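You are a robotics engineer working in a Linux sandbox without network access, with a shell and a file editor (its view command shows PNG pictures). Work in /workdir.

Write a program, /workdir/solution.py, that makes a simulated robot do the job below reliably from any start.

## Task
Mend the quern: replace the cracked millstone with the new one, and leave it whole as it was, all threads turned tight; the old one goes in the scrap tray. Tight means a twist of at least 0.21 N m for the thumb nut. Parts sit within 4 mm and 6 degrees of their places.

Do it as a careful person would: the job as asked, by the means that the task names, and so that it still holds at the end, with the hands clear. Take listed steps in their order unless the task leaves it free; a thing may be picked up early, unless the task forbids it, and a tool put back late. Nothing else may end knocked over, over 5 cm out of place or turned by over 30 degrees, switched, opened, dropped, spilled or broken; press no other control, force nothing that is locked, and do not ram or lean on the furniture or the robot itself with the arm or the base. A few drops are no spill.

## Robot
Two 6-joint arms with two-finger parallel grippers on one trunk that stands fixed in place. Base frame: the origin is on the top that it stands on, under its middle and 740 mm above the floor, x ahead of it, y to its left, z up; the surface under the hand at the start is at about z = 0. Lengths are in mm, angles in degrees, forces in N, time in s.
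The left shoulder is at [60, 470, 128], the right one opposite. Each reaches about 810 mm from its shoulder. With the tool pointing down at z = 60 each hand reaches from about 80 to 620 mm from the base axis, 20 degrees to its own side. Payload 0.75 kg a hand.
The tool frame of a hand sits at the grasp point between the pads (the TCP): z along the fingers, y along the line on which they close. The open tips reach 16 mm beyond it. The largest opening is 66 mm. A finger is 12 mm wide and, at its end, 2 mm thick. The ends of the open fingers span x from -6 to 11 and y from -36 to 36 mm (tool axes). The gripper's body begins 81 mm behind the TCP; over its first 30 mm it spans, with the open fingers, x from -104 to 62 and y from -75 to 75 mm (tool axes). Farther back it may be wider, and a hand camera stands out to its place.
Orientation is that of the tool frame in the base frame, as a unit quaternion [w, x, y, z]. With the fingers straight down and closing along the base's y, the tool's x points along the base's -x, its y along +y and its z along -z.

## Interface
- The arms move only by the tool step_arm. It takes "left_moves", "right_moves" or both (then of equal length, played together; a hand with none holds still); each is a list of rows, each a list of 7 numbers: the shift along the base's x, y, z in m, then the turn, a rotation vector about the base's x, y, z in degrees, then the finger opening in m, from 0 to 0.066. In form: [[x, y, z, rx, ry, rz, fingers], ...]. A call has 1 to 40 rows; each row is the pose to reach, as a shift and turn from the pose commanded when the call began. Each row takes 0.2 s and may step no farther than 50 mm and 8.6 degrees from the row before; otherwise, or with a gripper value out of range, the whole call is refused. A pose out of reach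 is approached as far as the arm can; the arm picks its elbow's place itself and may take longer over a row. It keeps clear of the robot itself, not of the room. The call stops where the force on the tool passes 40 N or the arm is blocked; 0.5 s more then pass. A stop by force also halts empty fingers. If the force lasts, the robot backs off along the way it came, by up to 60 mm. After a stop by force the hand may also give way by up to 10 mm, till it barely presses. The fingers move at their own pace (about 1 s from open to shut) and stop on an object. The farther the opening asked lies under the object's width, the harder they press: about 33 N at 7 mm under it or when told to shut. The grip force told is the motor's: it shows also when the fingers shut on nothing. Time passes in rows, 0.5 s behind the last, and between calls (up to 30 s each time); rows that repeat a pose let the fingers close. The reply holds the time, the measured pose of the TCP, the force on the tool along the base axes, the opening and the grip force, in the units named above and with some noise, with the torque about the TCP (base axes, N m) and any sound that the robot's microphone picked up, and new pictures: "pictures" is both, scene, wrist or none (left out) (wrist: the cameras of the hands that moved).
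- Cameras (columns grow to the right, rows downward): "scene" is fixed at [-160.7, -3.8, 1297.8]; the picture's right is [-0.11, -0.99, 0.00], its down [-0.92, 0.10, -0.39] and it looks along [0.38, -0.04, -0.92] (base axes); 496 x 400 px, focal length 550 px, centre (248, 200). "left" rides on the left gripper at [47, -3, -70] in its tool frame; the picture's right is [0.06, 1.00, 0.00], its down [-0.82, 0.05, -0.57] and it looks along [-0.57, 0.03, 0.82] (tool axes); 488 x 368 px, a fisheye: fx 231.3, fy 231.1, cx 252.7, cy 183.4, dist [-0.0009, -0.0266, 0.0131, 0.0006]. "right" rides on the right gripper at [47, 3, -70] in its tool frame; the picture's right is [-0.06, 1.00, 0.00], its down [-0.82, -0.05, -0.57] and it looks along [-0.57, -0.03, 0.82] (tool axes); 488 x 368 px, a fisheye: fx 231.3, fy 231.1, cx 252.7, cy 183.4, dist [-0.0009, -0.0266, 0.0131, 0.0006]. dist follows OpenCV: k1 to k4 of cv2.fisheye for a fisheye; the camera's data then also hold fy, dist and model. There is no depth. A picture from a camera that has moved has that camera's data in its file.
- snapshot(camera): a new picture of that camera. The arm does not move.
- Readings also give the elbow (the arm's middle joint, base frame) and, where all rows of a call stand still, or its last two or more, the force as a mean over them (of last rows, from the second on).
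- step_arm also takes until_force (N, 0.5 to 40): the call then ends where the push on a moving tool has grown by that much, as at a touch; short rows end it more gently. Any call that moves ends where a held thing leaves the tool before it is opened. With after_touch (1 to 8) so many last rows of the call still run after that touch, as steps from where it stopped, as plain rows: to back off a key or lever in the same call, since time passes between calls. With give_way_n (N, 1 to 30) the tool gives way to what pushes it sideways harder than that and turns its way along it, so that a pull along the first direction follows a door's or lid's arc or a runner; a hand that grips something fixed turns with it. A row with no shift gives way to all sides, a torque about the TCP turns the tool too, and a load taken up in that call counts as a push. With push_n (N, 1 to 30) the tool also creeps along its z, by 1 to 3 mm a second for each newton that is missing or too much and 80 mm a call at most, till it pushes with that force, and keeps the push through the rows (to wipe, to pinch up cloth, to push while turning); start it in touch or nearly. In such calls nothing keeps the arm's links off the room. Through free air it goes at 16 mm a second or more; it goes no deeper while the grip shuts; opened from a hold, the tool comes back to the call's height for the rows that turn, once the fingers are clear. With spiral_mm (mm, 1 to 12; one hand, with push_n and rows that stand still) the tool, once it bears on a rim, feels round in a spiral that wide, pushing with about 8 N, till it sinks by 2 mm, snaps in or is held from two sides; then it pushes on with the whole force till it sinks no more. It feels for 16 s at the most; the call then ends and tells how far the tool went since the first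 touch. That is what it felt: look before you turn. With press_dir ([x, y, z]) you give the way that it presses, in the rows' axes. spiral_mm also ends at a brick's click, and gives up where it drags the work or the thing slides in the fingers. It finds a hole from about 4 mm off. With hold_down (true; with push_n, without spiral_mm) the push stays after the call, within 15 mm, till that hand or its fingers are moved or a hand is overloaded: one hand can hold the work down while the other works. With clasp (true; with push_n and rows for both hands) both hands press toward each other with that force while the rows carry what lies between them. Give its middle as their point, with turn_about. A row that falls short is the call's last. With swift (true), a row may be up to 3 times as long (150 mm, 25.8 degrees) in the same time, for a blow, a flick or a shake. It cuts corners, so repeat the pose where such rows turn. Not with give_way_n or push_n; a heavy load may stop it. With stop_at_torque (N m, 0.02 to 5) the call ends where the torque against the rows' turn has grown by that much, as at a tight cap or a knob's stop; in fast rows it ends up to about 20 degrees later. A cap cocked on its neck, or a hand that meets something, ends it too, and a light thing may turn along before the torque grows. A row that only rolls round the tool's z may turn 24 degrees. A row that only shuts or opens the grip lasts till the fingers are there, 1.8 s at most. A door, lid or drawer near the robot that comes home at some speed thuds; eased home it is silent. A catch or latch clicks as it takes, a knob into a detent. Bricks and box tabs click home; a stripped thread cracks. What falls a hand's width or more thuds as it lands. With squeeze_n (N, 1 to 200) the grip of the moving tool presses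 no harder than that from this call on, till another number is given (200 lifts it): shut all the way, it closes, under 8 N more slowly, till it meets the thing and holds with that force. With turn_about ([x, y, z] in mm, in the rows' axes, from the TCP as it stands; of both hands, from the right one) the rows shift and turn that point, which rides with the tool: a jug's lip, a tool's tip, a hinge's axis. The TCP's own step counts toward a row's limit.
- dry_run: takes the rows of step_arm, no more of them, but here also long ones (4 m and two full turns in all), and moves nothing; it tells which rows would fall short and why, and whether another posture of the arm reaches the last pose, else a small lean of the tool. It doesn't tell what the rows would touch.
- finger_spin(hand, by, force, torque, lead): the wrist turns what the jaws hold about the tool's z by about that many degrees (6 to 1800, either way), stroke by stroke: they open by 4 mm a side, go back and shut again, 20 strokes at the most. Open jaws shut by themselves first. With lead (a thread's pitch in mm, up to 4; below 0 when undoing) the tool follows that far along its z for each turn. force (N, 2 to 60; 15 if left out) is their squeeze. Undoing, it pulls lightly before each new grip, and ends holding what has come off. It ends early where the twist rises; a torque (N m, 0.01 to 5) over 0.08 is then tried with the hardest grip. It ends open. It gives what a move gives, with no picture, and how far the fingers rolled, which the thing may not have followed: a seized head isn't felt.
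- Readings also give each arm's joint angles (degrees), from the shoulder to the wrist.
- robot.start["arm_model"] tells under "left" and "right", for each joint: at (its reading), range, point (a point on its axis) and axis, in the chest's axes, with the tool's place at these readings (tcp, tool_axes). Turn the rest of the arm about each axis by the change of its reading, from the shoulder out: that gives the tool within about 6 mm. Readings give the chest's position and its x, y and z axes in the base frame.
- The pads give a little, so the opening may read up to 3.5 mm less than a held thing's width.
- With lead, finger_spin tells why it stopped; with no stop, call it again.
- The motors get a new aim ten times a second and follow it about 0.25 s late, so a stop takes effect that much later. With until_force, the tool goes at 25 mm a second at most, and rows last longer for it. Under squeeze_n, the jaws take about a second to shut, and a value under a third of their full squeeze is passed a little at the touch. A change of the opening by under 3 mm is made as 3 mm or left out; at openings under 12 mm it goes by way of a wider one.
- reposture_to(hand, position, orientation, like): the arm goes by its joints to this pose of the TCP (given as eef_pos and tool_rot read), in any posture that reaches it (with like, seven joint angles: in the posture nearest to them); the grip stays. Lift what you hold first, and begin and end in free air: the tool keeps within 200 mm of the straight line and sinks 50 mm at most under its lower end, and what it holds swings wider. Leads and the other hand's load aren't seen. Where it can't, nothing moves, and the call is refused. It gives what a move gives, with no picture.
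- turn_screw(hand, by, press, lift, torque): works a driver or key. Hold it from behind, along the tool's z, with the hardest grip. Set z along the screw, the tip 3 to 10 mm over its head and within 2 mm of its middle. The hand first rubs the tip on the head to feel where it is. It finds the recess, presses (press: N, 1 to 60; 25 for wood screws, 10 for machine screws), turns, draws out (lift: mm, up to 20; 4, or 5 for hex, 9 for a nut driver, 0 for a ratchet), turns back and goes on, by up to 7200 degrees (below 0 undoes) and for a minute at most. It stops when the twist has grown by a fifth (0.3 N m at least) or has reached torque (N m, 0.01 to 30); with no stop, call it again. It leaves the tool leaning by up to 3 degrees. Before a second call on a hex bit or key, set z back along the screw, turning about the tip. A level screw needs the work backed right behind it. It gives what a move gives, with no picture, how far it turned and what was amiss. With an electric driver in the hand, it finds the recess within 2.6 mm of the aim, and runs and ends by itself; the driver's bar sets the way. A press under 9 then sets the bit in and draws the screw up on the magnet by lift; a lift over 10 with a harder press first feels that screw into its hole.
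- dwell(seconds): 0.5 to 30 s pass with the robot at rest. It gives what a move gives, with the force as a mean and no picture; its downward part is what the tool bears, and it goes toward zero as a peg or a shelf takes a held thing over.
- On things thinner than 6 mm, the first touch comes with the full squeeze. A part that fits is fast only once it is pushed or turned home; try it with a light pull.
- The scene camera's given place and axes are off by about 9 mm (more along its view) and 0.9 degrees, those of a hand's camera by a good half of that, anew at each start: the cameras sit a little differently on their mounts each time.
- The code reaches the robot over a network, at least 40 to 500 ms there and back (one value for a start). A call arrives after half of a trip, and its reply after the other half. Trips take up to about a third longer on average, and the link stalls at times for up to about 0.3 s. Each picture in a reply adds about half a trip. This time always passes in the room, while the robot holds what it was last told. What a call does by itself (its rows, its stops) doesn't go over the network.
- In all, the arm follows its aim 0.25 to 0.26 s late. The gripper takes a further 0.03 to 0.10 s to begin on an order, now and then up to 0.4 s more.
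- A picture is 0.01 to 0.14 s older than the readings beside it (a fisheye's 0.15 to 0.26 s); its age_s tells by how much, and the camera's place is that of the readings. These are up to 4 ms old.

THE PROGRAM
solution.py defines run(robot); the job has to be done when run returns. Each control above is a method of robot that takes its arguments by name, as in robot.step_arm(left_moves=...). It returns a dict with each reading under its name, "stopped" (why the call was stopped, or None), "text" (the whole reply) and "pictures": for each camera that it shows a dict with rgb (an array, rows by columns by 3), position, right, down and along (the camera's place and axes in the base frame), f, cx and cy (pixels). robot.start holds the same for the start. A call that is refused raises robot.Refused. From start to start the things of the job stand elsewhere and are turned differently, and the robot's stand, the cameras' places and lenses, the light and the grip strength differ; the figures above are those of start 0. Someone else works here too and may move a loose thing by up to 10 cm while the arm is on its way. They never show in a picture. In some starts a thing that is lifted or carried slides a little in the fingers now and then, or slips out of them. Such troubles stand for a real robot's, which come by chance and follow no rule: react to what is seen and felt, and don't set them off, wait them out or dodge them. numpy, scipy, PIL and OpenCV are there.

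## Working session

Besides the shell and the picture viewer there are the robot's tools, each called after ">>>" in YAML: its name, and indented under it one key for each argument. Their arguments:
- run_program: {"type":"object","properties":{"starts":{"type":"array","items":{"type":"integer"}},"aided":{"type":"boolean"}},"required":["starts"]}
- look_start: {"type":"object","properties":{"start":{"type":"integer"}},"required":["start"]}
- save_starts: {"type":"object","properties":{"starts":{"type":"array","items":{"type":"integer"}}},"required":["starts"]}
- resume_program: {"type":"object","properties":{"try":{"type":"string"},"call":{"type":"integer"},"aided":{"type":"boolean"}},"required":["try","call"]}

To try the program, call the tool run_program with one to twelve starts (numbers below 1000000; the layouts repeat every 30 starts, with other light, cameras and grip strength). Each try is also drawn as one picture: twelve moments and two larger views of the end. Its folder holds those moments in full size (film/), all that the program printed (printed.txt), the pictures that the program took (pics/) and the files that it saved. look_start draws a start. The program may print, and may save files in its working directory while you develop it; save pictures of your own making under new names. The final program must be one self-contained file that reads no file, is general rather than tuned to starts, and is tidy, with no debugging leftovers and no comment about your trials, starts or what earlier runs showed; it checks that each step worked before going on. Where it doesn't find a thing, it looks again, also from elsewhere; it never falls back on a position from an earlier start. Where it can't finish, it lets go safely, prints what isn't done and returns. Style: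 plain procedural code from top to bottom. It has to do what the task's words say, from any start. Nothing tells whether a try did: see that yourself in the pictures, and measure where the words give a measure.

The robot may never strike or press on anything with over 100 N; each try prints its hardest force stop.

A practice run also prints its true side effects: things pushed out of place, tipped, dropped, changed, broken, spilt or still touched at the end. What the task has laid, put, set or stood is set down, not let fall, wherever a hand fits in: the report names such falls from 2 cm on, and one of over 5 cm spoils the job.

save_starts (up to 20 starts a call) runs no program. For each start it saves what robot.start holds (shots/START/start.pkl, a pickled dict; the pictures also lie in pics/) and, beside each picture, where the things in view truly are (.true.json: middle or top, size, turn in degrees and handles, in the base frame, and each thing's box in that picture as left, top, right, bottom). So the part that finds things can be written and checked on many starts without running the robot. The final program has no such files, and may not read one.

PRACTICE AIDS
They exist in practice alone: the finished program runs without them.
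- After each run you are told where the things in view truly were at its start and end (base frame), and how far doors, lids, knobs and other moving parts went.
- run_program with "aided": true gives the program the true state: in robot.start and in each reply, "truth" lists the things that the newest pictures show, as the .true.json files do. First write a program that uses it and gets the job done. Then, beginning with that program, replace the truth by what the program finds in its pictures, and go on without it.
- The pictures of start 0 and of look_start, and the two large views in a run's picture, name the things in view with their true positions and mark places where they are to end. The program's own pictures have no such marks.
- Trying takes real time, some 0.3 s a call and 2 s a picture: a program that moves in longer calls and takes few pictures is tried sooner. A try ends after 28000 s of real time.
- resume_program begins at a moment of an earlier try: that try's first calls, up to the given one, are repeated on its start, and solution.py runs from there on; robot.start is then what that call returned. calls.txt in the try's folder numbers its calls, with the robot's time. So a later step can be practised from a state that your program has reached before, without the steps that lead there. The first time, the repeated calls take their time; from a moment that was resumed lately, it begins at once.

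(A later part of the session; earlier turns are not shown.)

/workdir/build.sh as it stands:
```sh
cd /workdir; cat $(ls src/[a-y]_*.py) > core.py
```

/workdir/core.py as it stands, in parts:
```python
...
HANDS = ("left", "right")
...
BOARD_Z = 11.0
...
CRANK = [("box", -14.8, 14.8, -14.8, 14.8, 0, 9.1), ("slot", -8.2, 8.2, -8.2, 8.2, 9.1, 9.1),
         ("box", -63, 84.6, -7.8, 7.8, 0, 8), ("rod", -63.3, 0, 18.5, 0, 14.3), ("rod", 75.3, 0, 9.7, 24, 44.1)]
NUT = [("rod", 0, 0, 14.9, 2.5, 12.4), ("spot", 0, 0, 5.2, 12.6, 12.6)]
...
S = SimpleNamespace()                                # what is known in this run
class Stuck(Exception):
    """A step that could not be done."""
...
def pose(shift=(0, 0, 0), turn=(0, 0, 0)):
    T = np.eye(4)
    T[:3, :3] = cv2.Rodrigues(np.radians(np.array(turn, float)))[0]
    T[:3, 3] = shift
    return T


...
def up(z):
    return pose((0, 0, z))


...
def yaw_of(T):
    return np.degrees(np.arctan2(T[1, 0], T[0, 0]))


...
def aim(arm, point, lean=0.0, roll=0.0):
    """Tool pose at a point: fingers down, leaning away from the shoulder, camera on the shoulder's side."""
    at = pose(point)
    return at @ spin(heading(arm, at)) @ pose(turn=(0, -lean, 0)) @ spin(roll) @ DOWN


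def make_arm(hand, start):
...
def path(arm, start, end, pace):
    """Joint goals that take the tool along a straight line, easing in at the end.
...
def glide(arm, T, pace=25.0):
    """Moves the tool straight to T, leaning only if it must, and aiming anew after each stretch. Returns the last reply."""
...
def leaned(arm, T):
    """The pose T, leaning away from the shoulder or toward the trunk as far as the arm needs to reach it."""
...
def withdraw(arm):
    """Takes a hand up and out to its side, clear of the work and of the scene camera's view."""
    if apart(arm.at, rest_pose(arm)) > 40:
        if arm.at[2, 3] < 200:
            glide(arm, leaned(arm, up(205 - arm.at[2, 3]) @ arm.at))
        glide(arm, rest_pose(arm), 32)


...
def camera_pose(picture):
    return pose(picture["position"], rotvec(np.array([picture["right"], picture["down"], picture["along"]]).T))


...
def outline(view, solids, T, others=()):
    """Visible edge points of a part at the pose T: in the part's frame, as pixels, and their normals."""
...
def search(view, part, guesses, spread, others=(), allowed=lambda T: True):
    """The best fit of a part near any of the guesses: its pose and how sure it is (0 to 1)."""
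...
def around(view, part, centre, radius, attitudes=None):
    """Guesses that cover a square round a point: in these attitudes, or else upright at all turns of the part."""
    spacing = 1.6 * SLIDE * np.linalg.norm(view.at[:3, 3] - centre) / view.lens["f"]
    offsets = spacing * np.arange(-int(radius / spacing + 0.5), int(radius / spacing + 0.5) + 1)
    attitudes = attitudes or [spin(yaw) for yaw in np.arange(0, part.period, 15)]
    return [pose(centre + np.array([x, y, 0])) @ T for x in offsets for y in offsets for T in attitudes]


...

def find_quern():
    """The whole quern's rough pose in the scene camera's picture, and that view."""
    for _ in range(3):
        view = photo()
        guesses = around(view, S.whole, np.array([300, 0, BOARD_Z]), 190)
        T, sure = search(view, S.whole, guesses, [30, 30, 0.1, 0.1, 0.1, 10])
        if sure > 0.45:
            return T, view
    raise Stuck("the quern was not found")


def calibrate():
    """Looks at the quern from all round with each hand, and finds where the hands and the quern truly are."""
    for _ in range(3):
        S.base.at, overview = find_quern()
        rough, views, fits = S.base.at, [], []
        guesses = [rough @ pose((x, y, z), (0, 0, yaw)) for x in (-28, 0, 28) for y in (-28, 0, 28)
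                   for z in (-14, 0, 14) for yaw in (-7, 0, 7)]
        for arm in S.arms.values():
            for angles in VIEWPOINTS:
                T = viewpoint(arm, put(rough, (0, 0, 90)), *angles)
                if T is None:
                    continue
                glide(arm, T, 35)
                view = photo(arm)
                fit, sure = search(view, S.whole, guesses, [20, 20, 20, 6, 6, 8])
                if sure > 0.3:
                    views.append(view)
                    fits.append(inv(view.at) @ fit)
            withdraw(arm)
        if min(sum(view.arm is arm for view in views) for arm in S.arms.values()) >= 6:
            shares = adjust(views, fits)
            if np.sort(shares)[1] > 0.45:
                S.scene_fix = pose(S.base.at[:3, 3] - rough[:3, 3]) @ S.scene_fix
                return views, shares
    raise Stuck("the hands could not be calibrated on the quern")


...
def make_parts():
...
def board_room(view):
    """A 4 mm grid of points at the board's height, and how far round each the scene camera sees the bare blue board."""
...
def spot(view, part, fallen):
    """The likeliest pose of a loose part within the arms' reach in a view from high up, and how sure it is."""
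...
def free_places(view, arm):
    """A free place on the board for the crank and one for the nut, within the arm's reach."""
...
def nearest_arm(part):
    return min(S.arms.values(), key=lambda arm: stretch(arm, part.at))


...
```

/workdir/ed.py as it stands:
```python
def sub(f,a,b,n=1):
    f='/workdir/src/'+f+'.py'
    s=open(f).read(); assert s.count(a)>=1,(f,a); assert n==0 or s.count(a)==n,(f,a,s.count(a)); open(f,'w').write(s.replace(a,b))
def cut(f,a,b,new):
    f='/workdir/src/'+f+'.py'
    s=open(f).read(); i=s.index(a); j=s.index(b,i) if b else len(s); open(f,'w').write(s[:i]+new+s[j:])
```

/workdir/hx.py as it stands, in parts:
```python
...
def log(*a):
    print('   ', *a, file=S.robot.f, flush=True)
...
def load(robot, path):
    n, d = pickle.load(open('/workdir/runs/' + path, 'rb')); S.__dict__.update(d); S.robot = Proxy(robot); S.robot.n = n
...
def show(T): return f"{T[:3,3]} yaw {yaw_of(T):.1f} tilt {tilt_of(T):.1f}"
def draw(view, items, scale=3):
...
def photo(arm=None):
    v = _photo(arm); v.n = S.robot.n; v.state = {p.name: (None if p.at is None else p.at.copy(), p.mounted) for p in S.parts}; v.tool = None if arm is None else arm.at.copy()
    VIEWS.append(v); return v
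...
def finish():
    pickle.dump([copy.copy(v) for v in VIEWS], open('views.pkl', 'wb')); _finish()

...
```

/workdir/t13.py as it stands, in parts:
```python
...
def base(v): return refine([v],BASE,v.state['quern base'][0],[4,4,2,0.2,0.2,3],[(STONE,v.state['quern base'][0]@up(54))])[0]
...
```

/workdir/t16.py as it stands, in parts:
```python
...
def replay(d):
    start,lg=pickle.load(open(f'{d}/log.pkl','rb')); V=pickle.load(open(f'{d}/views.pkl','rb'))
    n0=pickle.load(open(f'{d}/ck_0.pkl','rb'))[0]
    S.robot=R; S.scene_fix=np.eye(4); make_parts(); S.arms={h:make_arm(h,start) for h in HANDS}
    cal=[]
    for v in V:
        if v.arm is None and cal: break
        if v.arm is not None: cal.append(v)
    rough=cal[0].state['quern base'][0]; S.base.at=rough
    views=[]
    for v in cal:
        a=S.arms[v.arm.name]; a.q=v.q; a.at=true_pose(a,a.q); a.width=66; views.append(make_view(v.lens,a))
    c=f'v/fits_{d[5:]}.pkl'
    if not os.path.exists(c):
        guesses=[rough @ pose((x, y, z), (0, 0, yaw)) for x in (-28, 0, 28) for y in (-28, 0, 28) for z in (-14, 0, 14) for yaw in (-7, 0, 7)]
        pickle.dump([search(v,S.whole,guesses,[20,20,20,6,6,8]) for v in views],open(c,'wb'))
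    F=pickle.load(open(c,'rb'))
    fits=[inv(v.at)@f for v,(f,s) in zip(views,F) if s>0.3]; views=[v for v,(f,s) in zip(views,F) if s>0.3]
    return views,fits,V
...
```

```bash
cd /workdir; export OMP_NUM_THREADS=1; cat > t24.py <<'E'
from hx import *
import glob
class R: f=sys.stdout
seen=set()
runs=sorted(glob.glob('runs/*/views.pkl'))[::-1]
k=int(sys.argv[1])
todo=[]
for r in runs:
    st=r.split('start')[1].split('/')[0]
    if st in seen or not os.path.exists(r.replace('views.pkl','ck_0.pkl')) and st!='120': continue
    seen.add(st); todo.append(r)
for r in todo[k::2]:
    try: V=pickle.load(open(r,'rb'))
    except Exception as e: print(r,e); continue
    v=V[0]
    if v.arm is not None: continue
    make_parts(); S.robot=R
    guesses = around(v, S.whole, np.array([300, 0, BOARD_Z]), 190)
    T,s=search(v, S.whole, guesses, [30, 30, 0.1, 0.1, 0.1, 10])
    T2,s2=search(v, S.whole, guesses, [30, 30, 8, 1, 1, 10])
    try: B=pickle.load(open(r.replace('views.pkl','ck_0.pkl'),'rb'))[1]['base'].at
    except Exception: B=np.eye(4)
    print(r[5:17],v.at[:3,3].round(),'| %.2f'%s,show(T),'| %.2f'%s2,show(T2),'|',show(B),flush=True)
E
(timeout 280 python3 t24.py 0 > o0.txt &  timeout 280 python3 t24.py 1 > o1.txt; wait); cat o0.txt o1.txt
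```

```text
095_start120 [-314.  531.  341.] | 0.43 [335.9 -29.4  11. ] yaw -48.3 tilt 0.0 | 0.68 [301.6  -1.3  27.8] yaw -47.6 tilt 0.2 | [0. 0. 0.] yaw 0.0 tilt 0.0
092_start109 [-171. -102. 1327.] | 0.81 [321.7 -19.9  11. ] yaw -71.3 tilt 0.0 | 0.81 [323.8 -18.8   6.5] yaw -71.0 tilt 0.8 | [346.1 -26.6  11. ] yaw -70.5 tilt 0.0
092_start102 [ 109.  -27. 1005.] | 0.80 [313.1 -21.6  11. ] yaw -70.8 tilt 0.0 | 0.83 [314.1 -22.1  11.3] yaw -70.8 tilt 1.3 | [289.2 -19.1  11. ] yaw -72.0 tilt 0.0
091_start108 [ -18. -132. 1075.] | 0.74 [299.7  75.4  11. ] yaw -101.5 tilt 0.0 | 0.74 [298.2  74.   17.7] yaw -101.6 tilt 0.7 | [299.7  77.1  11. ] yaw -102.5 tilt 0.0
091_start105 [ 137.   -3. 1051.] | 0.85 [306.7  13.8  11. ] yaw -102.2 tilt 0.0 | 0.86 [306.   13.7  15.8] yaw -102.2 tilt 0.2 | [302.3   2.9  11. ] yaw -101.6 tilt 0.0
090_start99/ [ 108.  -63. 1042.] | 0.76 [332.5  31.1  11. ] yaw -82.5 tilt 0.0 | 0.82 [330.1  30.5  24.2] yaw -82.4 tilt 0.8 | [332.9  32.2  11. ] yaw -81.8 tilt 0.0
090_start97/ [  96.    6. 1053.] | 0.83 [299.7  62.9  11. ] yaw -92.6 tilt 0.0 | 0.84 [297.4  62.4  20.2] yaw -92.7 tilt 0.2 | [314.2  56.   11. ] yaw -93.2 tilt 0.0
059_start94/ [  94.   78. 1020.] | 0.69 [375.5  63.7  11. ] yaw -83.9 tilt 0.0 | 0.81 [372.7  64.   25.1] yaw -83.8 tilt 1.0 | [360.5  48.5  11. ] yaw -85.0 tilt 0.0
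044_start79/ [ -33.    0. 1373.] | 0.84 [328.9 -38.7  11. ] yaw -72.3 tilt 0.0 | 0.87 [328.5 -38.7  13.3] yaw -72.2 tilt 0.3 | [346.  -26.9  11. ] yaw -70.6 tilt 0.0
044_start70/ [ -54. -108. 1305.] | 0.74 [284.8  51.3  11. ] yaw -106.8 tilt 0.0 | 0.76 [281.5  49.1  21.2] yaw -107.1 tilt 0.5 | [288.2  78.1  11. ] yaw -107.1 tilt 0.0
044_start62/ [ 139. -210.  985.] | 0.79 [310.9  69.3  11. ] yaw -107.7 tilt 0.0 | 0.85 [309.2  67.6  18.5] yaw -107.6 tilt 0.8 | [307.8  60.8  11. ] yaw -107.2 tilt 0.0
043_start67/ [ -34.  -16. 1022.] | 0.61 [326.2  41.9  11. ] yaw -92.8 tilt 0.0 | 0.79 [321.7  39.7  28.1] yaw -92.9 tilt 1.4 | [315.5  55.5  11. ] yaw -93.2 tilt 0.0
043_start61/ [  84.   35. 1037.] | 0.81 [320.8  29.4  11. ] yaw -72.8 tilt 0.0 | 0.86 [318.3  28.4  22.5] yaw -72.6 tilt 0.7 | [319.4  52.5  11. ] yaw -72.7 tilt 0.0
038_start78/ [ 116.   85. 1104.] | 0.89 [294.5  82.5  11. ] yaw -101.7 tilt 0.0 | 0.88 [294.1  82.2  15.3] yaw -101.6 tilt 0.5 | [297.8  76.2  11. ] yaw -102.8 tilt 0.0
038_start73/ [  -2. -330. 1054.] | 0.77 [246.7  75.9  11. ] yaw -83.7 tilt 0.0 | 0.77 [246.9  76.5  10.5] yaw -83.7 tilt 0.5 | [257.3  80.9  11. ] yaw -83.5 tilt 0.0
038_start69/ [  13.  383. 1323.] | 0.79 [321.9  30.4  11. ] yaw -82.4 tilt 0.0 | 0.82 [320.9  32.1  16.5] yaw -82.3 tilt 0.4 | [332.7  31.6  11. ] yaw -81.7 tilt 0.0
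038_start64/ [  95.  180. 1001.] | 0.79 [353.   63.2  11. ] yaw -84.9 tilt 0.0 | 0.84 [355.   63.3   5.3] yaw -84.8 tilt 0.7 | [360.1  48.7  11. ] yaw -84.9 tilt 0.0
035_start46/ [  98.   92. 1019.] | 0.76 [286.1  47.3  11. ] yaw -78.6 tilt 0.0 | 0.87 [282.8  46.7  26.1] yaw -78.5 tilt 0.8 | [296.9  62.9  11. ] yaw -78.5 tilt 0.0
035_start40/ [ -6. 145. 960.] | 0.71 [298.1  76.4  11. ] yaw -107.0 tilt 0.0 | 0.80 [294.5  76.6  23.9] yaw -107.0 tilt 0.7 | [290.2  78.8  11. ] yaw -106.7 tilt 0.0
035_start33/ [-20. -41. 972.] | 0.75 [303.1  57.2  11. ] yaw -96.4 tilt 0.0 | 0.80 [301.9  57.4  17. ] yaw -96.0 tilt 1.1 | [299.6  42.5  11. ] yaw -96.6 tilt 0.0
034_start38/ [ 136.  -52. 1024.] | 0.70 [370.6  36.8  11. ] yaw -85.8 tilt 0.1 | 0.76 [369.8  35.5  18.3] yaw -85.8 tilt 1.5 | [358.5  41.6  11. ] yaw -86.9 tilt 0.1
034_start30/ [  31. -212. 1342.] | 0.78 [281.2   2.3  11. ] yaw -47.7 tilt 0.0 | 0.81 [278.9   1.8  17.9] yaw -47.6 tilt 0.9 | [308.6  -4.1  11. ] yaw -47.0 tilt 0.0
031_start43/ [ -74.   76. 1071.] | 0.74 [264.6 102.5  11. ] yaw -83.9 tilt 0.0 | 0.78 [262.7 103.1  19.1] yaw -83.7 tilt 1.0 | [257.6  81.4  11. ] yaw -83.6 tilt 0.0
031_start37/ [  31.   97. 1036.] | 0.74 [317.   55.6  11. ] yaw -94.2 tilt 0.0 | 0.79 [314.9  56.2  20.3] yaw -94.0 tilt 0.7 | [315.6  55.6  11. ] yaw -93.1 tilt 0.0
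031_start35/ [  76.   36. 1081.] | 0.80 [346.2 -33.9  11. ] yaw -74.6 tilt 0.0 | 0.83 [344.7 -33.3  17.6] yaw -74.6 tilt 0.4 | [357.4 -45.4  11. ] yaw -74.6 tilt 0.0
028_start18/ [-38. 165. 992.] | 0.70 [289.   75.4  11. ] yaw -102.2 tilt 0.0 | 0.77 [284.7  76.8  24.1] yaw -102.2 tilt 0.2 | [298.3  76.2  11. ] yaw -102.8 tilt 0.0
028_start14/ [ -48. -194.  997.] | 0.74 [323.4  98.4  11. ] yaw -75.9 tilt 0.0 | 0.77 [322.4  98.8  13.6] yaw -75.5 tilt 1.2 | [331.8  92.1  11. ] yaw -74.5 tilt 0.0
021_start10/ [ 87.  49. 994.] | 0.78 [295.7  81.7  11. ] yaw -107.4 tilt 0.0 | 0.80 [295.1  82.2  13.4] yaw -107.4 tilt 0.5 | [294.8  81.5  11. ] yaw -106.7 tilt 0.0
092_start124 [ 76. 183. 997.] | 0.67 [361.3  34.1  11. ] yaw -84.3 tilt 0.0 | 0.74 [357.8  34.9  22.3] yaw -84.5 tilt 0.8 | [359.5  48.2  11. ] yaw -85.0 tilt 0.0
092_start107 [ 142.  -19. 1066.] | 0.59 [346.8   2.1  11. ] yaw -106.0 tilt 0.0 | 0.84 [342.5   1.2  37.2] yaw -107.2 tilt 0.6 | [338.6  12.7  11. ] yaw -107.8 tilt 0.0
092_start100 [-120. -134. 1278.] | 0.66 [317.5  61.2  11. ] yaw -107.8 tilt 0.0 | 0.76 [314.5  58.8  23.3] yaw -107.7 tilt 1.2 | [289.8  78.   11. ] yaw -106.8 tilt 0.0
091_start106 [ -6. 147. 985.] | 0.84 [284.2  59.1  11. ] yaw -77.7 tilt 0.0 | 0.85 [283.7  58.8  11.6] yaw -77.8 tilt 0.4 | [297.1  63.2  11. ] yaw -78.5 tilt 0.0
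091_start101 [ -25.   34. 1003.] | 0.79 [293.3  -7.6  11. ] yaw -83.6 tilt 0.1 | 0.84 [293.3  -6.7  13.3] yaw -83.2 tilt 1.3 | [285.2 -23.4  11. ] yaw -83.9 tilt 0.1
090_start98/ [ 102.  -14. 1021.] | 0.75 [367.4  46.   11. ] yaw -87.1 tilt 0.0 | 0.83 [366.   46.1  20.9] yaw -86.9 tilt 1.3 | [358.   41.7  11. ] yaw -87.0 tilt 0.0
090_start96/ [ 107.   70. 1046.] | 0.86 [254.7  50.2  11. ] yaw -102.6 tilt 0.0 | 0.89 [254.   50.8  20.3] yaw -102.7 tilt 0.7 | [256.2  58.2  11. ] yaw -101.2 tilt 0.0
056_start95/ [ 114.    4. 1090.] | 0.78 [362.4 -36.2  11. ] yaw -74.6 tilt 0.0 | 0.87 [359.6 -35.6  27.2] yaw -74.4 tilt 0.8 | [365.4  -2.9  10. ] yaw -78.0 tilt 0.0
044_start75/ [ 128.   -9. 1050.] | 0.87 [282.1   7.8  11. ] yaw -102.3 tilt 0.0 | 0.88 [281.5   8.2  14.7] yaw -102.3 tilt 0.3 | [301.8   2.8  11. ] yaw -101.5 tilt 0.0
044_start63/ [ 121. -248.  968.] | 0.72 [287.2  50.5  11. ] yaw -96.0 tilt 0.1 | 0.77 [286.1  50.1  13.6] yaw -95.9 tilt 0.8 | [297.5  42.   11. ] yaw -96.7 tilt 0.1
043_start72/ [ -55.    8. 1325.] | 0.86 [296.2 -27.   11. ] yaw -72.8 tilt 0.0 | 0.87 [295.2 -27.   16. ] yaw -72.7 tilt 0.5 | [289.1 -19.1  11. ] yaw -71.8 tilt 0.0
043_start66/ [  52.   69. 1037.] | 0.84 [234.2  56.9  11. ] yaw -101.7 tilt 0.0 | 0.84 [233.   56.4  14.7] yaw -101.7 tilt 0.7 | [255.1  58.   11. ] yaw -101.2 tilt 0.0
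043_start60/ [ -69.  142. 1320.] | 0.80 [316.5  -2.5  11. ] yaw -48.4 tilt 0.0 | 0.80 [316.2  -2.4  12.8] yaw -48.5 tilt 0.5 | [309.8  -4.4  11. ] yaw -46.8 tilt 0.0
038_start74/ [ -27.   78. 1023.] | 0.75 [316.9 106.2  11. ] yaw -74.2 tilt 0.0 | 0.77 [316.1 106.5  14.1] yaw -74.1 tilt 0.7 | [330.7  91.9  11. ] yaw -74.6 tilt 0.0
038_start71/ [132. 283. 995.] | 0.81 [284.7 -28.2  11. ] yaw -82.7 tilt 0.0 | 0.83 [284.8 -29.4   9.3] yaw -82.8 tilt 0.6 | [285.6 -23.8  11. ] yaw -83.7 tilt 0.0
038_start65/ [ -72.   -5. 1041.] | 0.81 [357.4 -35.3  11. ] yaw -75.5 tilt 0.0 | 0.83 [360.6 -34.9   4.8] yaw -75.1 tilt 0.8 | [357.9 -45.7  11. ] yaw -74.6 tilt 0.0
038_start32/ [ 99. 562. 865.] | 0.54 [315.8  46.9  11. ] yaw -108.1 tilt 0.0 | 0.79 [311.8  57.8  32. ] yaw -107.1 tilt 1.1 | [307.4  60.9  11. ] yaw -107.0 tilt 0.0
035_start41/ [  77. -276.  986.] | 0.72 [280.7 -25.6  11. ] yaw -83.1 tilt 0.0 | 0.72 [279.2 -26.8  16.8] yaw -83.0 tilt 0.5 | [285.4 -23.3  11. ] yaw -83.7 tilt 0.0
035_start39/ [ 140.  264. 1012.] | 0.70 [336.2  42.1  11. ] yaw -82.2 tilt 0.0 | 0.81 [334.   46.   25.4] yaw -81.8 tilt 0.5 | [332.4  31.9  11. ] yaw -81.8 tilt 0.0
034_start47/ [ 112.   98. 1060.] | 0.85 [344.    4.6  11. ] yaw -108.9 tilt 0.0 | 0.85 [344.7   4.4  12.1] yaw -108.8 tilt 0.9 | [339.   12.6  11. ] yaw -107.8 tilt 0.0
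034_start31/ [  84.  -35. 1037.] | 0.81 [318.   47.1  11. ] yaw -73.1 tilt 0.0 | 0.84 [315.6  46.3  22. ] yaw -73.2 tilt 0.3 | [320.   52.8  11. ] yaw -72.9 tilt 0.0
031_start49/ [ -51.   52. 1365.] | 0.76 [336.5 -11.   11. ] yaw -70.8 tilt 0.0 | 0.81 [332.5  -9.8  25.6] yaw -70.4 tilt 0.4 | [345.6 -26.7  11. ] yaw -70.6 tilt 0.0
031_start42/ [102. 142. 986.] | 0.86 [271.9 -13.1  11. ] yaw -71.8 tilt 0.0 | 0.90 [272.7 -14.4   6.6] yaw -72.0 tilt 0.4 | [288.2 -19.   11. ] yaw -72.1 tilt 0.0
031_start36/ [  17.  271. 1002.] | 0.74 [252.  53.  11.] yaw -101.0 tilt 0.0 | 0.81 [255.   50.2   2.3] yaw -101.1 tilt 0.4 | [254.9  58.5  11. ] yaw -101.0 tilt 0.0
028_start4/v [ 142.   -3. 1027.] | 0.78 [364.7  52.   11. ] yaw -84.9 tilt 0.0 | 0.82 [367.5  52.7   4.3] yaw -84.6 tilt 1.1 | [360.1  48.8  11. ] yaw -85.0 tilt 0.0
028_start15/ [  -4.  240. 1354.] | 0.74 [296.9  12.4  11. ] yaw -101.6 tilt 0.0 | 0.81 [295.1  14.6  21.4] yaw -101.5 tilt 0.6 | [302.3   3.2  11. ] yaw -101.6 tilt 0.0
021_start11/ [ 122.   36. 1042.] | 0.82 [307.2 -30.3  11. ] yaw -83.5 tilt 0.0 | 0.89 [307.3 -30.   19.1] yaw -83.2 tilt 1.4 | [285. -24.  11.] yaw -83.6 tilt 0.0
018_start5/v [   9.  -20. 1069.] | 0.78 [357.5 -35.7  11. ] yaw -75.2 tilt 0.0 | 0.79 [357.3 -34.9  14.3] yaw -74.7 tilt 1.1 | [358.3 -45.9  11. ] yaw -74.6 tilt 0.0
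```

```bash
cd /workdir; export OMP_NUM_THREADS=1; cat > e1.py <<'E'
from ed import *
cut('e_calib','def find_quern():','        guesses = [rough @ pose','''def find_quern():
    """The whole quern's rough pose, from the scene camera or else from a hand high over the board, and that view."""
    for arm in (None, None, *S.arms.values()):
        if arm is not None:
            glide(arm, leaned(arm, aim(arm, (280, 150 * np.sign(arm.points[0][1]), 280))))
        view, tilt = photo(arm), 1 if arm is None else 5
        if arm is not None:
            withdraw(arm)
        guesses = around(view, S.whole, np.array([300, 0, BOARD_Z]), 190)
        T, sure = search(view, S.whole, guesses, [30, 30, 8, tilt, tilt, 10])
        if sure > 0.45:
            return T, view
    raise Stuck("the quern was not found")


def calibrate():
    """Looks at the quern from all round with each hand, and finds where the hands and the quern truly are."""
    for _ in range(3):
        seen, first = find_quern()
        S.base.at = pose((*seen[:2, 3], BOARD_Z), (0, 0, yaw_of(seen)))
        rough, views, fits = S.base.at, [], []
''')
sub('e_calib','''                S.scene_fix = pose(S.base.at[:3, 3] - rough[:3, 3]) @ S.scene_fix
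                return views, shares
''','''                if first.arm is None:
                    S.scene_fix = pose(S.base.at[:3, 3] - seen[:3, 3])
                return
''')
E
python3 e1.py; sh build.sh
cat > t25.py <<'E'
from hx import *
import glob
class R: f=sys.stdout
V=pickle.load(open('runs/095_start120/views.pkl','rb')); v=V[0]; make_parts(); S.robot=R
st,_=pickle.load(open('runs/095_start120/log.pkl','rb'))
S.arms={h:make_arm(h,st) for h in HANDS}
guesses = around(v, S.whole, np.array([300, 0, BOARD_Z]), 190)
T,s=search(v, S.whole, guesses, [30, 30, 8, 1, 1, 10]); print(show(T),s)
S.base.at=pose((309,-4.2,11),(0,0,-47))
v.at=pose(S.base.at[:3,3]-T[:3,3])@v.at
for part in (S.old, S.crank, S.nut): part.at, part.mounted = S.base.at @ up(part.seat), True
for p in (S.new,S.tray):
    p.at,s=spot(v,p,False); print(p.name,show(p.at),s)
arm=nearest_arm(S.base)
c,n=free_places(v,arm); print(arm.name,show(c),show(n))
P,room=board_room(v)
items=[(outline(v,p.solids,p.at)[1],(0,255,0)) for p in S.parts]+[(outline(v,CRANK,c)[1],(0,255,255)),(outline(v,NUT,n)[1],(0,255,255))]
a=draw(v,items,2)
b=cv2.resize(np.uint8(np.clip(room*4,0,255))[::-1,::-1],None,fx=4,fy=4,interpolation=cv2.INTER_NEAREST)
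b=np.pad(np.dstack([b]*3),((0,a.shape[0]-b.shape[0]),(0,0),(0,0)))
cv2.imwrite('v/a.png',np.hstack([a,b]))
# hand views, uncalibrated pose
for r in ('092_start109','092_start102','091_start108'):
    V=pickle.load(open(f'runs/{r}/views.pkl','rb'))
    for v in (V[1],V[11]):
        v.at=camera_pose(v.lens); t=time.time()
        T,s=search(v,S.whole,around(v, S.whole, np.array([300, 0, BOARD_Z]), 190),[30,30,8,5,5,10]); print(r,show(T),round(s,2),round(time.time()-t,1))
E
python3 t25.py; grep -n "true\|truly" runs/095_start120/*.txt | head
```

```text
[301.6  -1.3  27.8] yaw -47.6 tilt 0.2 0.6781163
    likeliest [('0.71', '[295.1 206.5  11. ] yaw 92.0 tilt 0.0')]
new millstone [295.1 206.5  11. ] yaw 92.0 tilt 0.0 0.7081892
    likeliest [('0.84', '[ 245.4 -217.2   11. ] yaw 2.2 tilt 0.0')]
scrap tray [ 245.4 -217.2   11. ] yaw 2.2 tilt 0.0 0.83917826
right [ 380. -200.   11.] yaw 135.0 tilt 0.0 [ 152. -276.   11.] yaw 0.0 tilt 0.0
092_start109 [345.6 -15.4  11.2] yaw -71.3 tilt 3.6 0.86 8.4
092_start109 [333.6 -34.5  15.6] yaw -73.8 tilt 1.8 0.9 8.4
092_start102 [289.7  -3.5   7.2] yaw -73.1 tilt 1.7 0.84 8.0
092_start102 [279.  -11.2   2.4] yaw -68.5 tilt 2.0 0.74 13.5
091_start108 [291.2  74.6   8. ] yaw -105.1 tilt 3.5 0.82 8.5
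091_start108 [281.9  93.5  12.8] yaw 79.4 tilt 4.5 0.76 13.3
```

View /workdir/v/a.png

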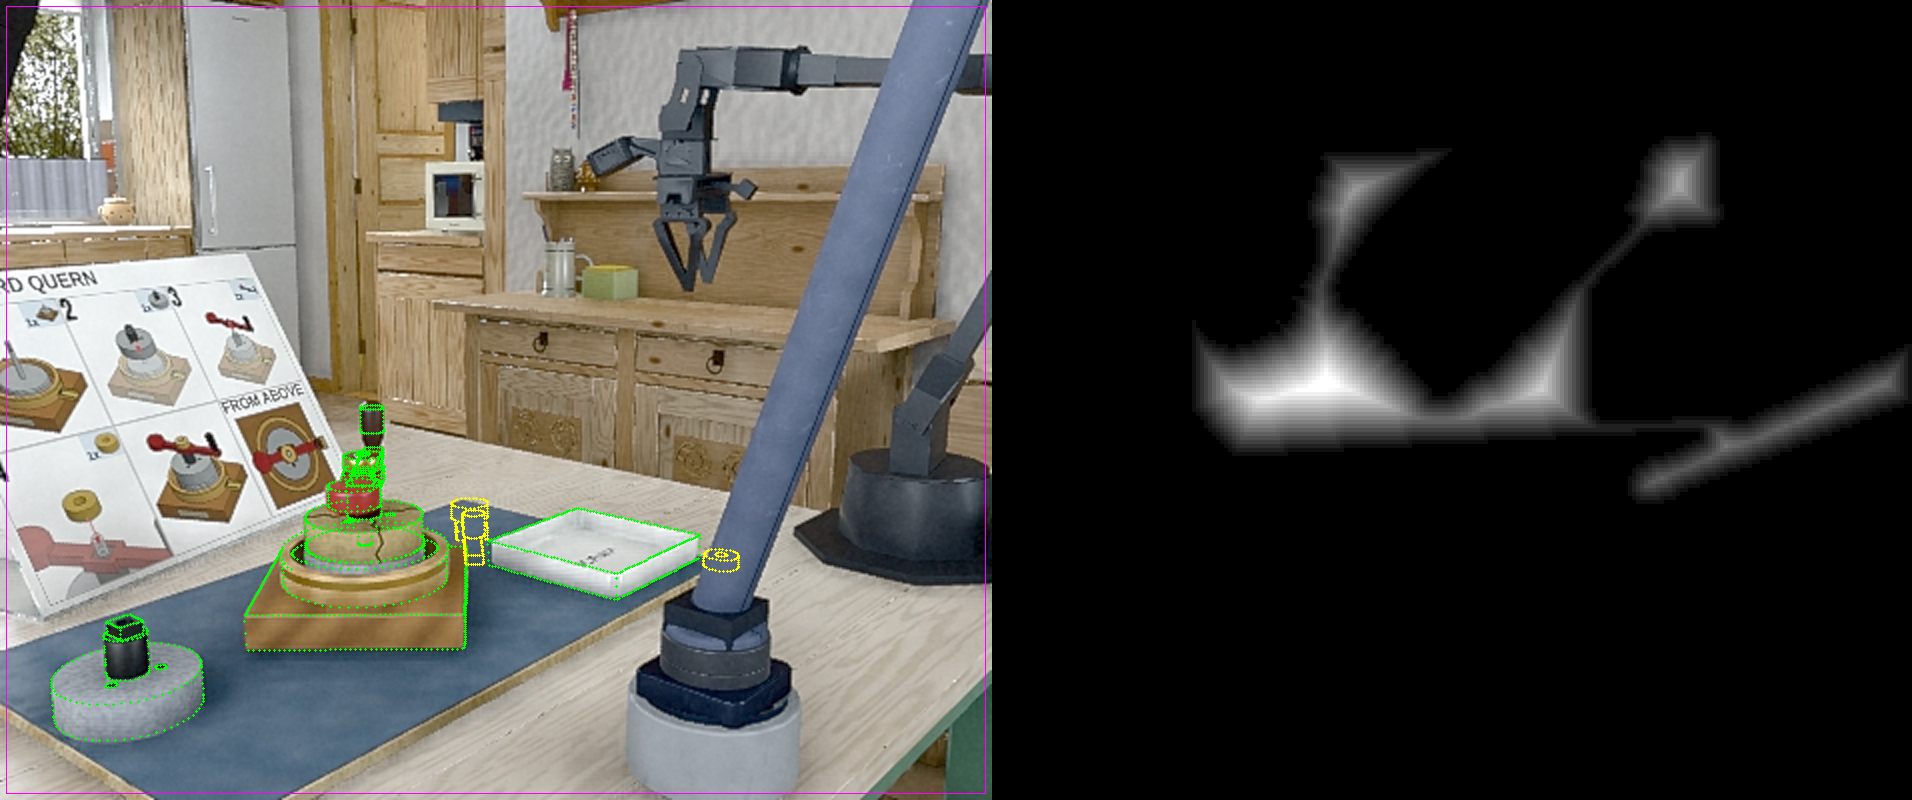

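```bash
cd /workdir; grep -n "set_right\|CHECKPOINT\|fetched\|tip at" runs/095_start12[235]/log.txt | cut -c1-260; grep -n "crank seen\|truth quern crank" runs/095_start123/log.txt | tail -22 | cut -c1-200; tail -30 runs/095_start123/log.txt | cut -c1-220
```

```text
runs/095_start122/log.txt:209:    CHECKPOINT 1 177
runs/095_start122/log.txt:240:    CHECKPOINT fall199 199
runs/095_start122/log.txt:248:    fetched crank [344.8 181.   39.6] yaw -129.9 tilt 20.8 False
runs/095_start122/log.txt:249:    set_right [(126, 'left', 30), (np.float64(inf), 'left', 19.4), (np.float64(inf), 'left', 9), (np.float64(inf), 'right', 30), (np.float64(inf), 'right', 19.4), (np.float64(inf), 'right', 9)]
runs/095_start122/log.txt:275:    tip at [444. 176.  11.] yaw -45.4 tilt 0.0 hand [447.4 172.8  28.4] yaw 135.0 tilt 164.7
runs/095_start122/log.txt:287:    CHECKPOINT fall236 236
runs/095_start122/log.txt:295:    fetched crank [442.6 177.2  11. ] yaw -45.1 tilt 1.9 False
runs/095_start122/log.txt:361:    CHECKPOINT fall294 294
runs/095_start122/log.txt:369:    fetched crank [294.6 185.1  27.9] yaw 2.5 tilt 95.4 False
runs/095_start122/log.txt:370:    set_right [(np.float64(inf), 'left', 30), (109, 'left', 19.4), (121, 'left', 9), (np.float64(inf), 'right', 30), (np.float64(inf), 'right', 19.4), (np.float64(inf), 'right', 9)]
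runs/095_start122/log.txt:461:    set_right(part)
runs/095_start122/log.txt:463:  File "/workdir/core.py", line 1682, in set_right
runs/095_start123/log.txt:221:    CHECKPOINT 1 187
runs/095_start123/log.txt:252:    CHECKPOINT fall209 209
runs/095_start123/log.txt:260:    fetched crank [499.1  46.5   3.2] yaw -101.8 tilt 1.1 False
runs/095_start125/log.txt:254:    CHECKPOINT 1 214
runs/095_start125/log.txt:284:    CHECKPOINT fall235 235
runs/095_start125/log.txt:292:    fetched crank [ 484.8 -123.5   11.6] yaw -148.2 tilt 1.2 False
runs/095_start125/log.txt:407:    CHECKPOINT fall334 334
runs/095_start125/log.txt:423:    fetched crank [ 396.5 -223.5   27.2] yaw -18.9 tilt 93.6 False
runs/095_start125/log.txt:424:    set_right [(np.float64(inf), 'left', 30), (np.float64(inf), 'left', 19.4), (np.float64(inf), 'left', 9), (np.float64(inf), 'right', 30), (110, 'right', 19.4), (112, 'right', 9)]
runs/095_start125/log.txt:530:    tip at [304.  116.   18.7] yaw 18.0 tilt 30.0 hand [373.6 147.4  54.7] yaw -75.4 tilt 124.7
runs/095_start125/log.txt:544:    CHECKPOINT fall445 445
runs/095_start125/log.txt:553:    fetched crank [295.2 143.3  10.2] yaw 9.1 tilt 0.8 False
338:    crank seen 0.73 [503.8  45.5  -0.5] yaw -100.4 tilt 0.5 change [ 0.1 -0.5 -0.7 -0.2 -0.7  0.1]
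343:    crank seen 0.77 [503.8  45.4  -0.7] yaw -100.3 tilt 0.5 change [-0.  -0.1 -0.1  0.1 -0.   0.1]
348:    crank seen 0.71 [503.7  45.5  -0.5] yaw -100.4 tilt 1.0 change [-0.1  0.1  0.1  0.2  0.4 -0.1]
353:    crank seen 0.73 [503.7  45.6  -0.5] yaw -100.3 tilt 0.6 change [ 0.   0.1  0.  -0.2 -0.3  0. ]
358:    crank seen 0.85 [503.5  45.2   0.2] yaw -100.4 tilt 0.8 change [-0.3 -0.4  0.7  0.2  0.1 -0.1]
362:    crank seen 0.75 [504.1  45.7  -0. ] yaw -100.4 tilt 0.6 change [ 0.6  0.5 -0.2 -0.1 -0.2  0. ]
367:    crank seen 0.79 [504.   45.4  -0.6] yaw -100.4 tilt 0.5 change [-0.  -0.3 -0.6 -0.2  0.  -0. ]
371:    crank seen 0.77 [503.9  45.5  -0.6] yaw -100.3 tilt 0.6 change [-0.1  0.1  0.   0.1  0.1  0.1]
375:    crank seen 0.76 [503.9  45.2  -0.7] yaw -100.4 tilt 0.8 change [-0.  -0.3 -0.2 -0.1  0.1 -0.1]
379:    crank seen 0.77 [503.9  45.5  -0.6] yaw -100.3 tilt 0.7 change [ 0.   0.3  0.1  0.  -0.1  0.1]
384:    crank seen 0.79 [503.7  45.2   0.2] yaw -100.4 tilt 0.8 change [-0.3 -0.3  0.9  0.1  0.1 -0.1]
388:    crank seen 0.81 [503.9  45.7   0.1] yaw -100.3 tilt 1.0 change [ 0.2  0.5 -0.1  0.3  0.1  0.1]
394:    crank seen 0.75 [503.9  45.4  -0.4] yaw -100.4 tilt 0.7 change [ 0.1 -0.2 -0.6 -0.3 -0.2 -0.1]
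399:    crank seen 0.78 [504.   45.3  -0.6] yaw -100.3 tilt 0.5 change [ 0.  -0.2 -0.2 -0.3 -0.2  0.1]
403:    crank seen 0.78 [503.9  45.3  -0.6] yaw -100.3 tilt 0.5 change [-0.1  0.  -0.   0.1  0.  -0.1]
408:    crank seen 0.79 [504.1  45.3  -0.8] yaw -100.3 tilt 0.4 change [ 0.2  0.  -0.2  0.1 -0.1 -0. ]
413:    crank seen 0.80 [503.6  45.1   0.1] yaw -100.3 tilt 0.4 change [-0.5 -0.2  0.9  0.1 -0.   0. ]
417:    crank seen 0.80 [503.9  45.4  -0.1] yaw -100.2 tilt 0.8 change [ 0.3  0.3 -0.3  0.1  0.4  0.1]
423:    crank seen 0.75 [504.   45.5  -0.5] yaw -100.2 tilt 0.5 change [ 0.1  0.1 -0.4 -0.1 -0.4 -0. ]
428:    crank seen 0.74 [504.   45.5  -0.5] yaw -100.4 tilt 0.5 change [ 0.  -0.   0.1 -0.2  0.  -0.2]
432:    crank seen 0.73 [504.   45.5  -0.5] yaw -100.4 tilt 0.5 change [-0.1 -0.  -0.1 -0.   0.  -0. ]
436:    crank seen 0.74 [504.   45.5  -0.5] yaw -100.3 tilt 0.5 change [-0.   0.   0.   0.   0.1  0.1]
347 dwell t=547.3 seconds=0.5
348 snapshot t=None camera=left
    crank seen 0.74 [504.   45.5  -0.5] yaw -100.4 tilt 0.5 change [ 0.  -0.   0.1 -0.2  0.  -0.2]
349 step_arm t=548.6  l rows=2 at=[504.7  42.2  28.6] tilt=[-20.6   4.5] j7=-63.0 F=[1.0, 0.2, 10.3] T=[0.25, 0.35, -0.13] w=52.9/1.9
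350 dwell t=549.8 seconds=0.5
351 snapshot t=None camera=left
    crank seen 0.73 [504.   45.5  -0.5] yaw -100.4 tilt 0.5 change [-0.1 -0.  -0.1 -0.   0.  -0. ]
352 step_arm t=551.1  l rows=2 at=[504.7  42.2  28.6] tilt=[-20.7   4.5] j7=-62.9 F=[0.6, 0.4, 10.9] T=[0.2, 0.29, -0.11] w=52.9/1.3
353 dwell t=552.2 seconds=0.5
354 snapshot t=None camera=left
    crank seen 0.74 [504.   45.5  -0.5] yaw -100.3 tilt 0.5 change [-0.   0.   0.   0.   0.1  0.1]
355 step_arm t=554.2  l rows=5 at=[503.6  43.4  59.6] tilt=[-20.   5.] j7=-60.5 F=[-5.0, 3.7, -2.3] T=[-0.07, -0.03, 0.03] w=52.5/0.1
    Traceback (most recent call last):
  File "solution.py", line 19, in run
    armed[0]=True; take_off_crank(); say('PARKED',k,show(S.crank.at),'real',round(time.time()-t0))
                   ~~~~~~~~~~~~~~^^
  File "/workdir/core.py", line 1784, in take_off_crank
    park(nearest_arm(S.base), S.crank, S.crank_place)
    ~~~~^^^^^^^^^^^^^^^^^^^^^^^^^^^^^^^^^^^^^^^^^^^^^
  File "/workdir/core.py", line 1751, in park
    shift(arm, part, goal, deliver)
    ~~~~~^^^^^^^^^^^^^^^^^^^^^^^^^^
  File "/workdir/core.py", line 1716, in shift
    if not pick(arm, part, place):
           ~~~~^^^^^^^^^^^^^^^^^^
  File "/workdir/core.py", line 1344, in pick
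    raise Stuck(f"the {part.name} could not be gripped")
core.Stuck: the crank could not be gripped

    calls 355 real 1043 cpu 88
```

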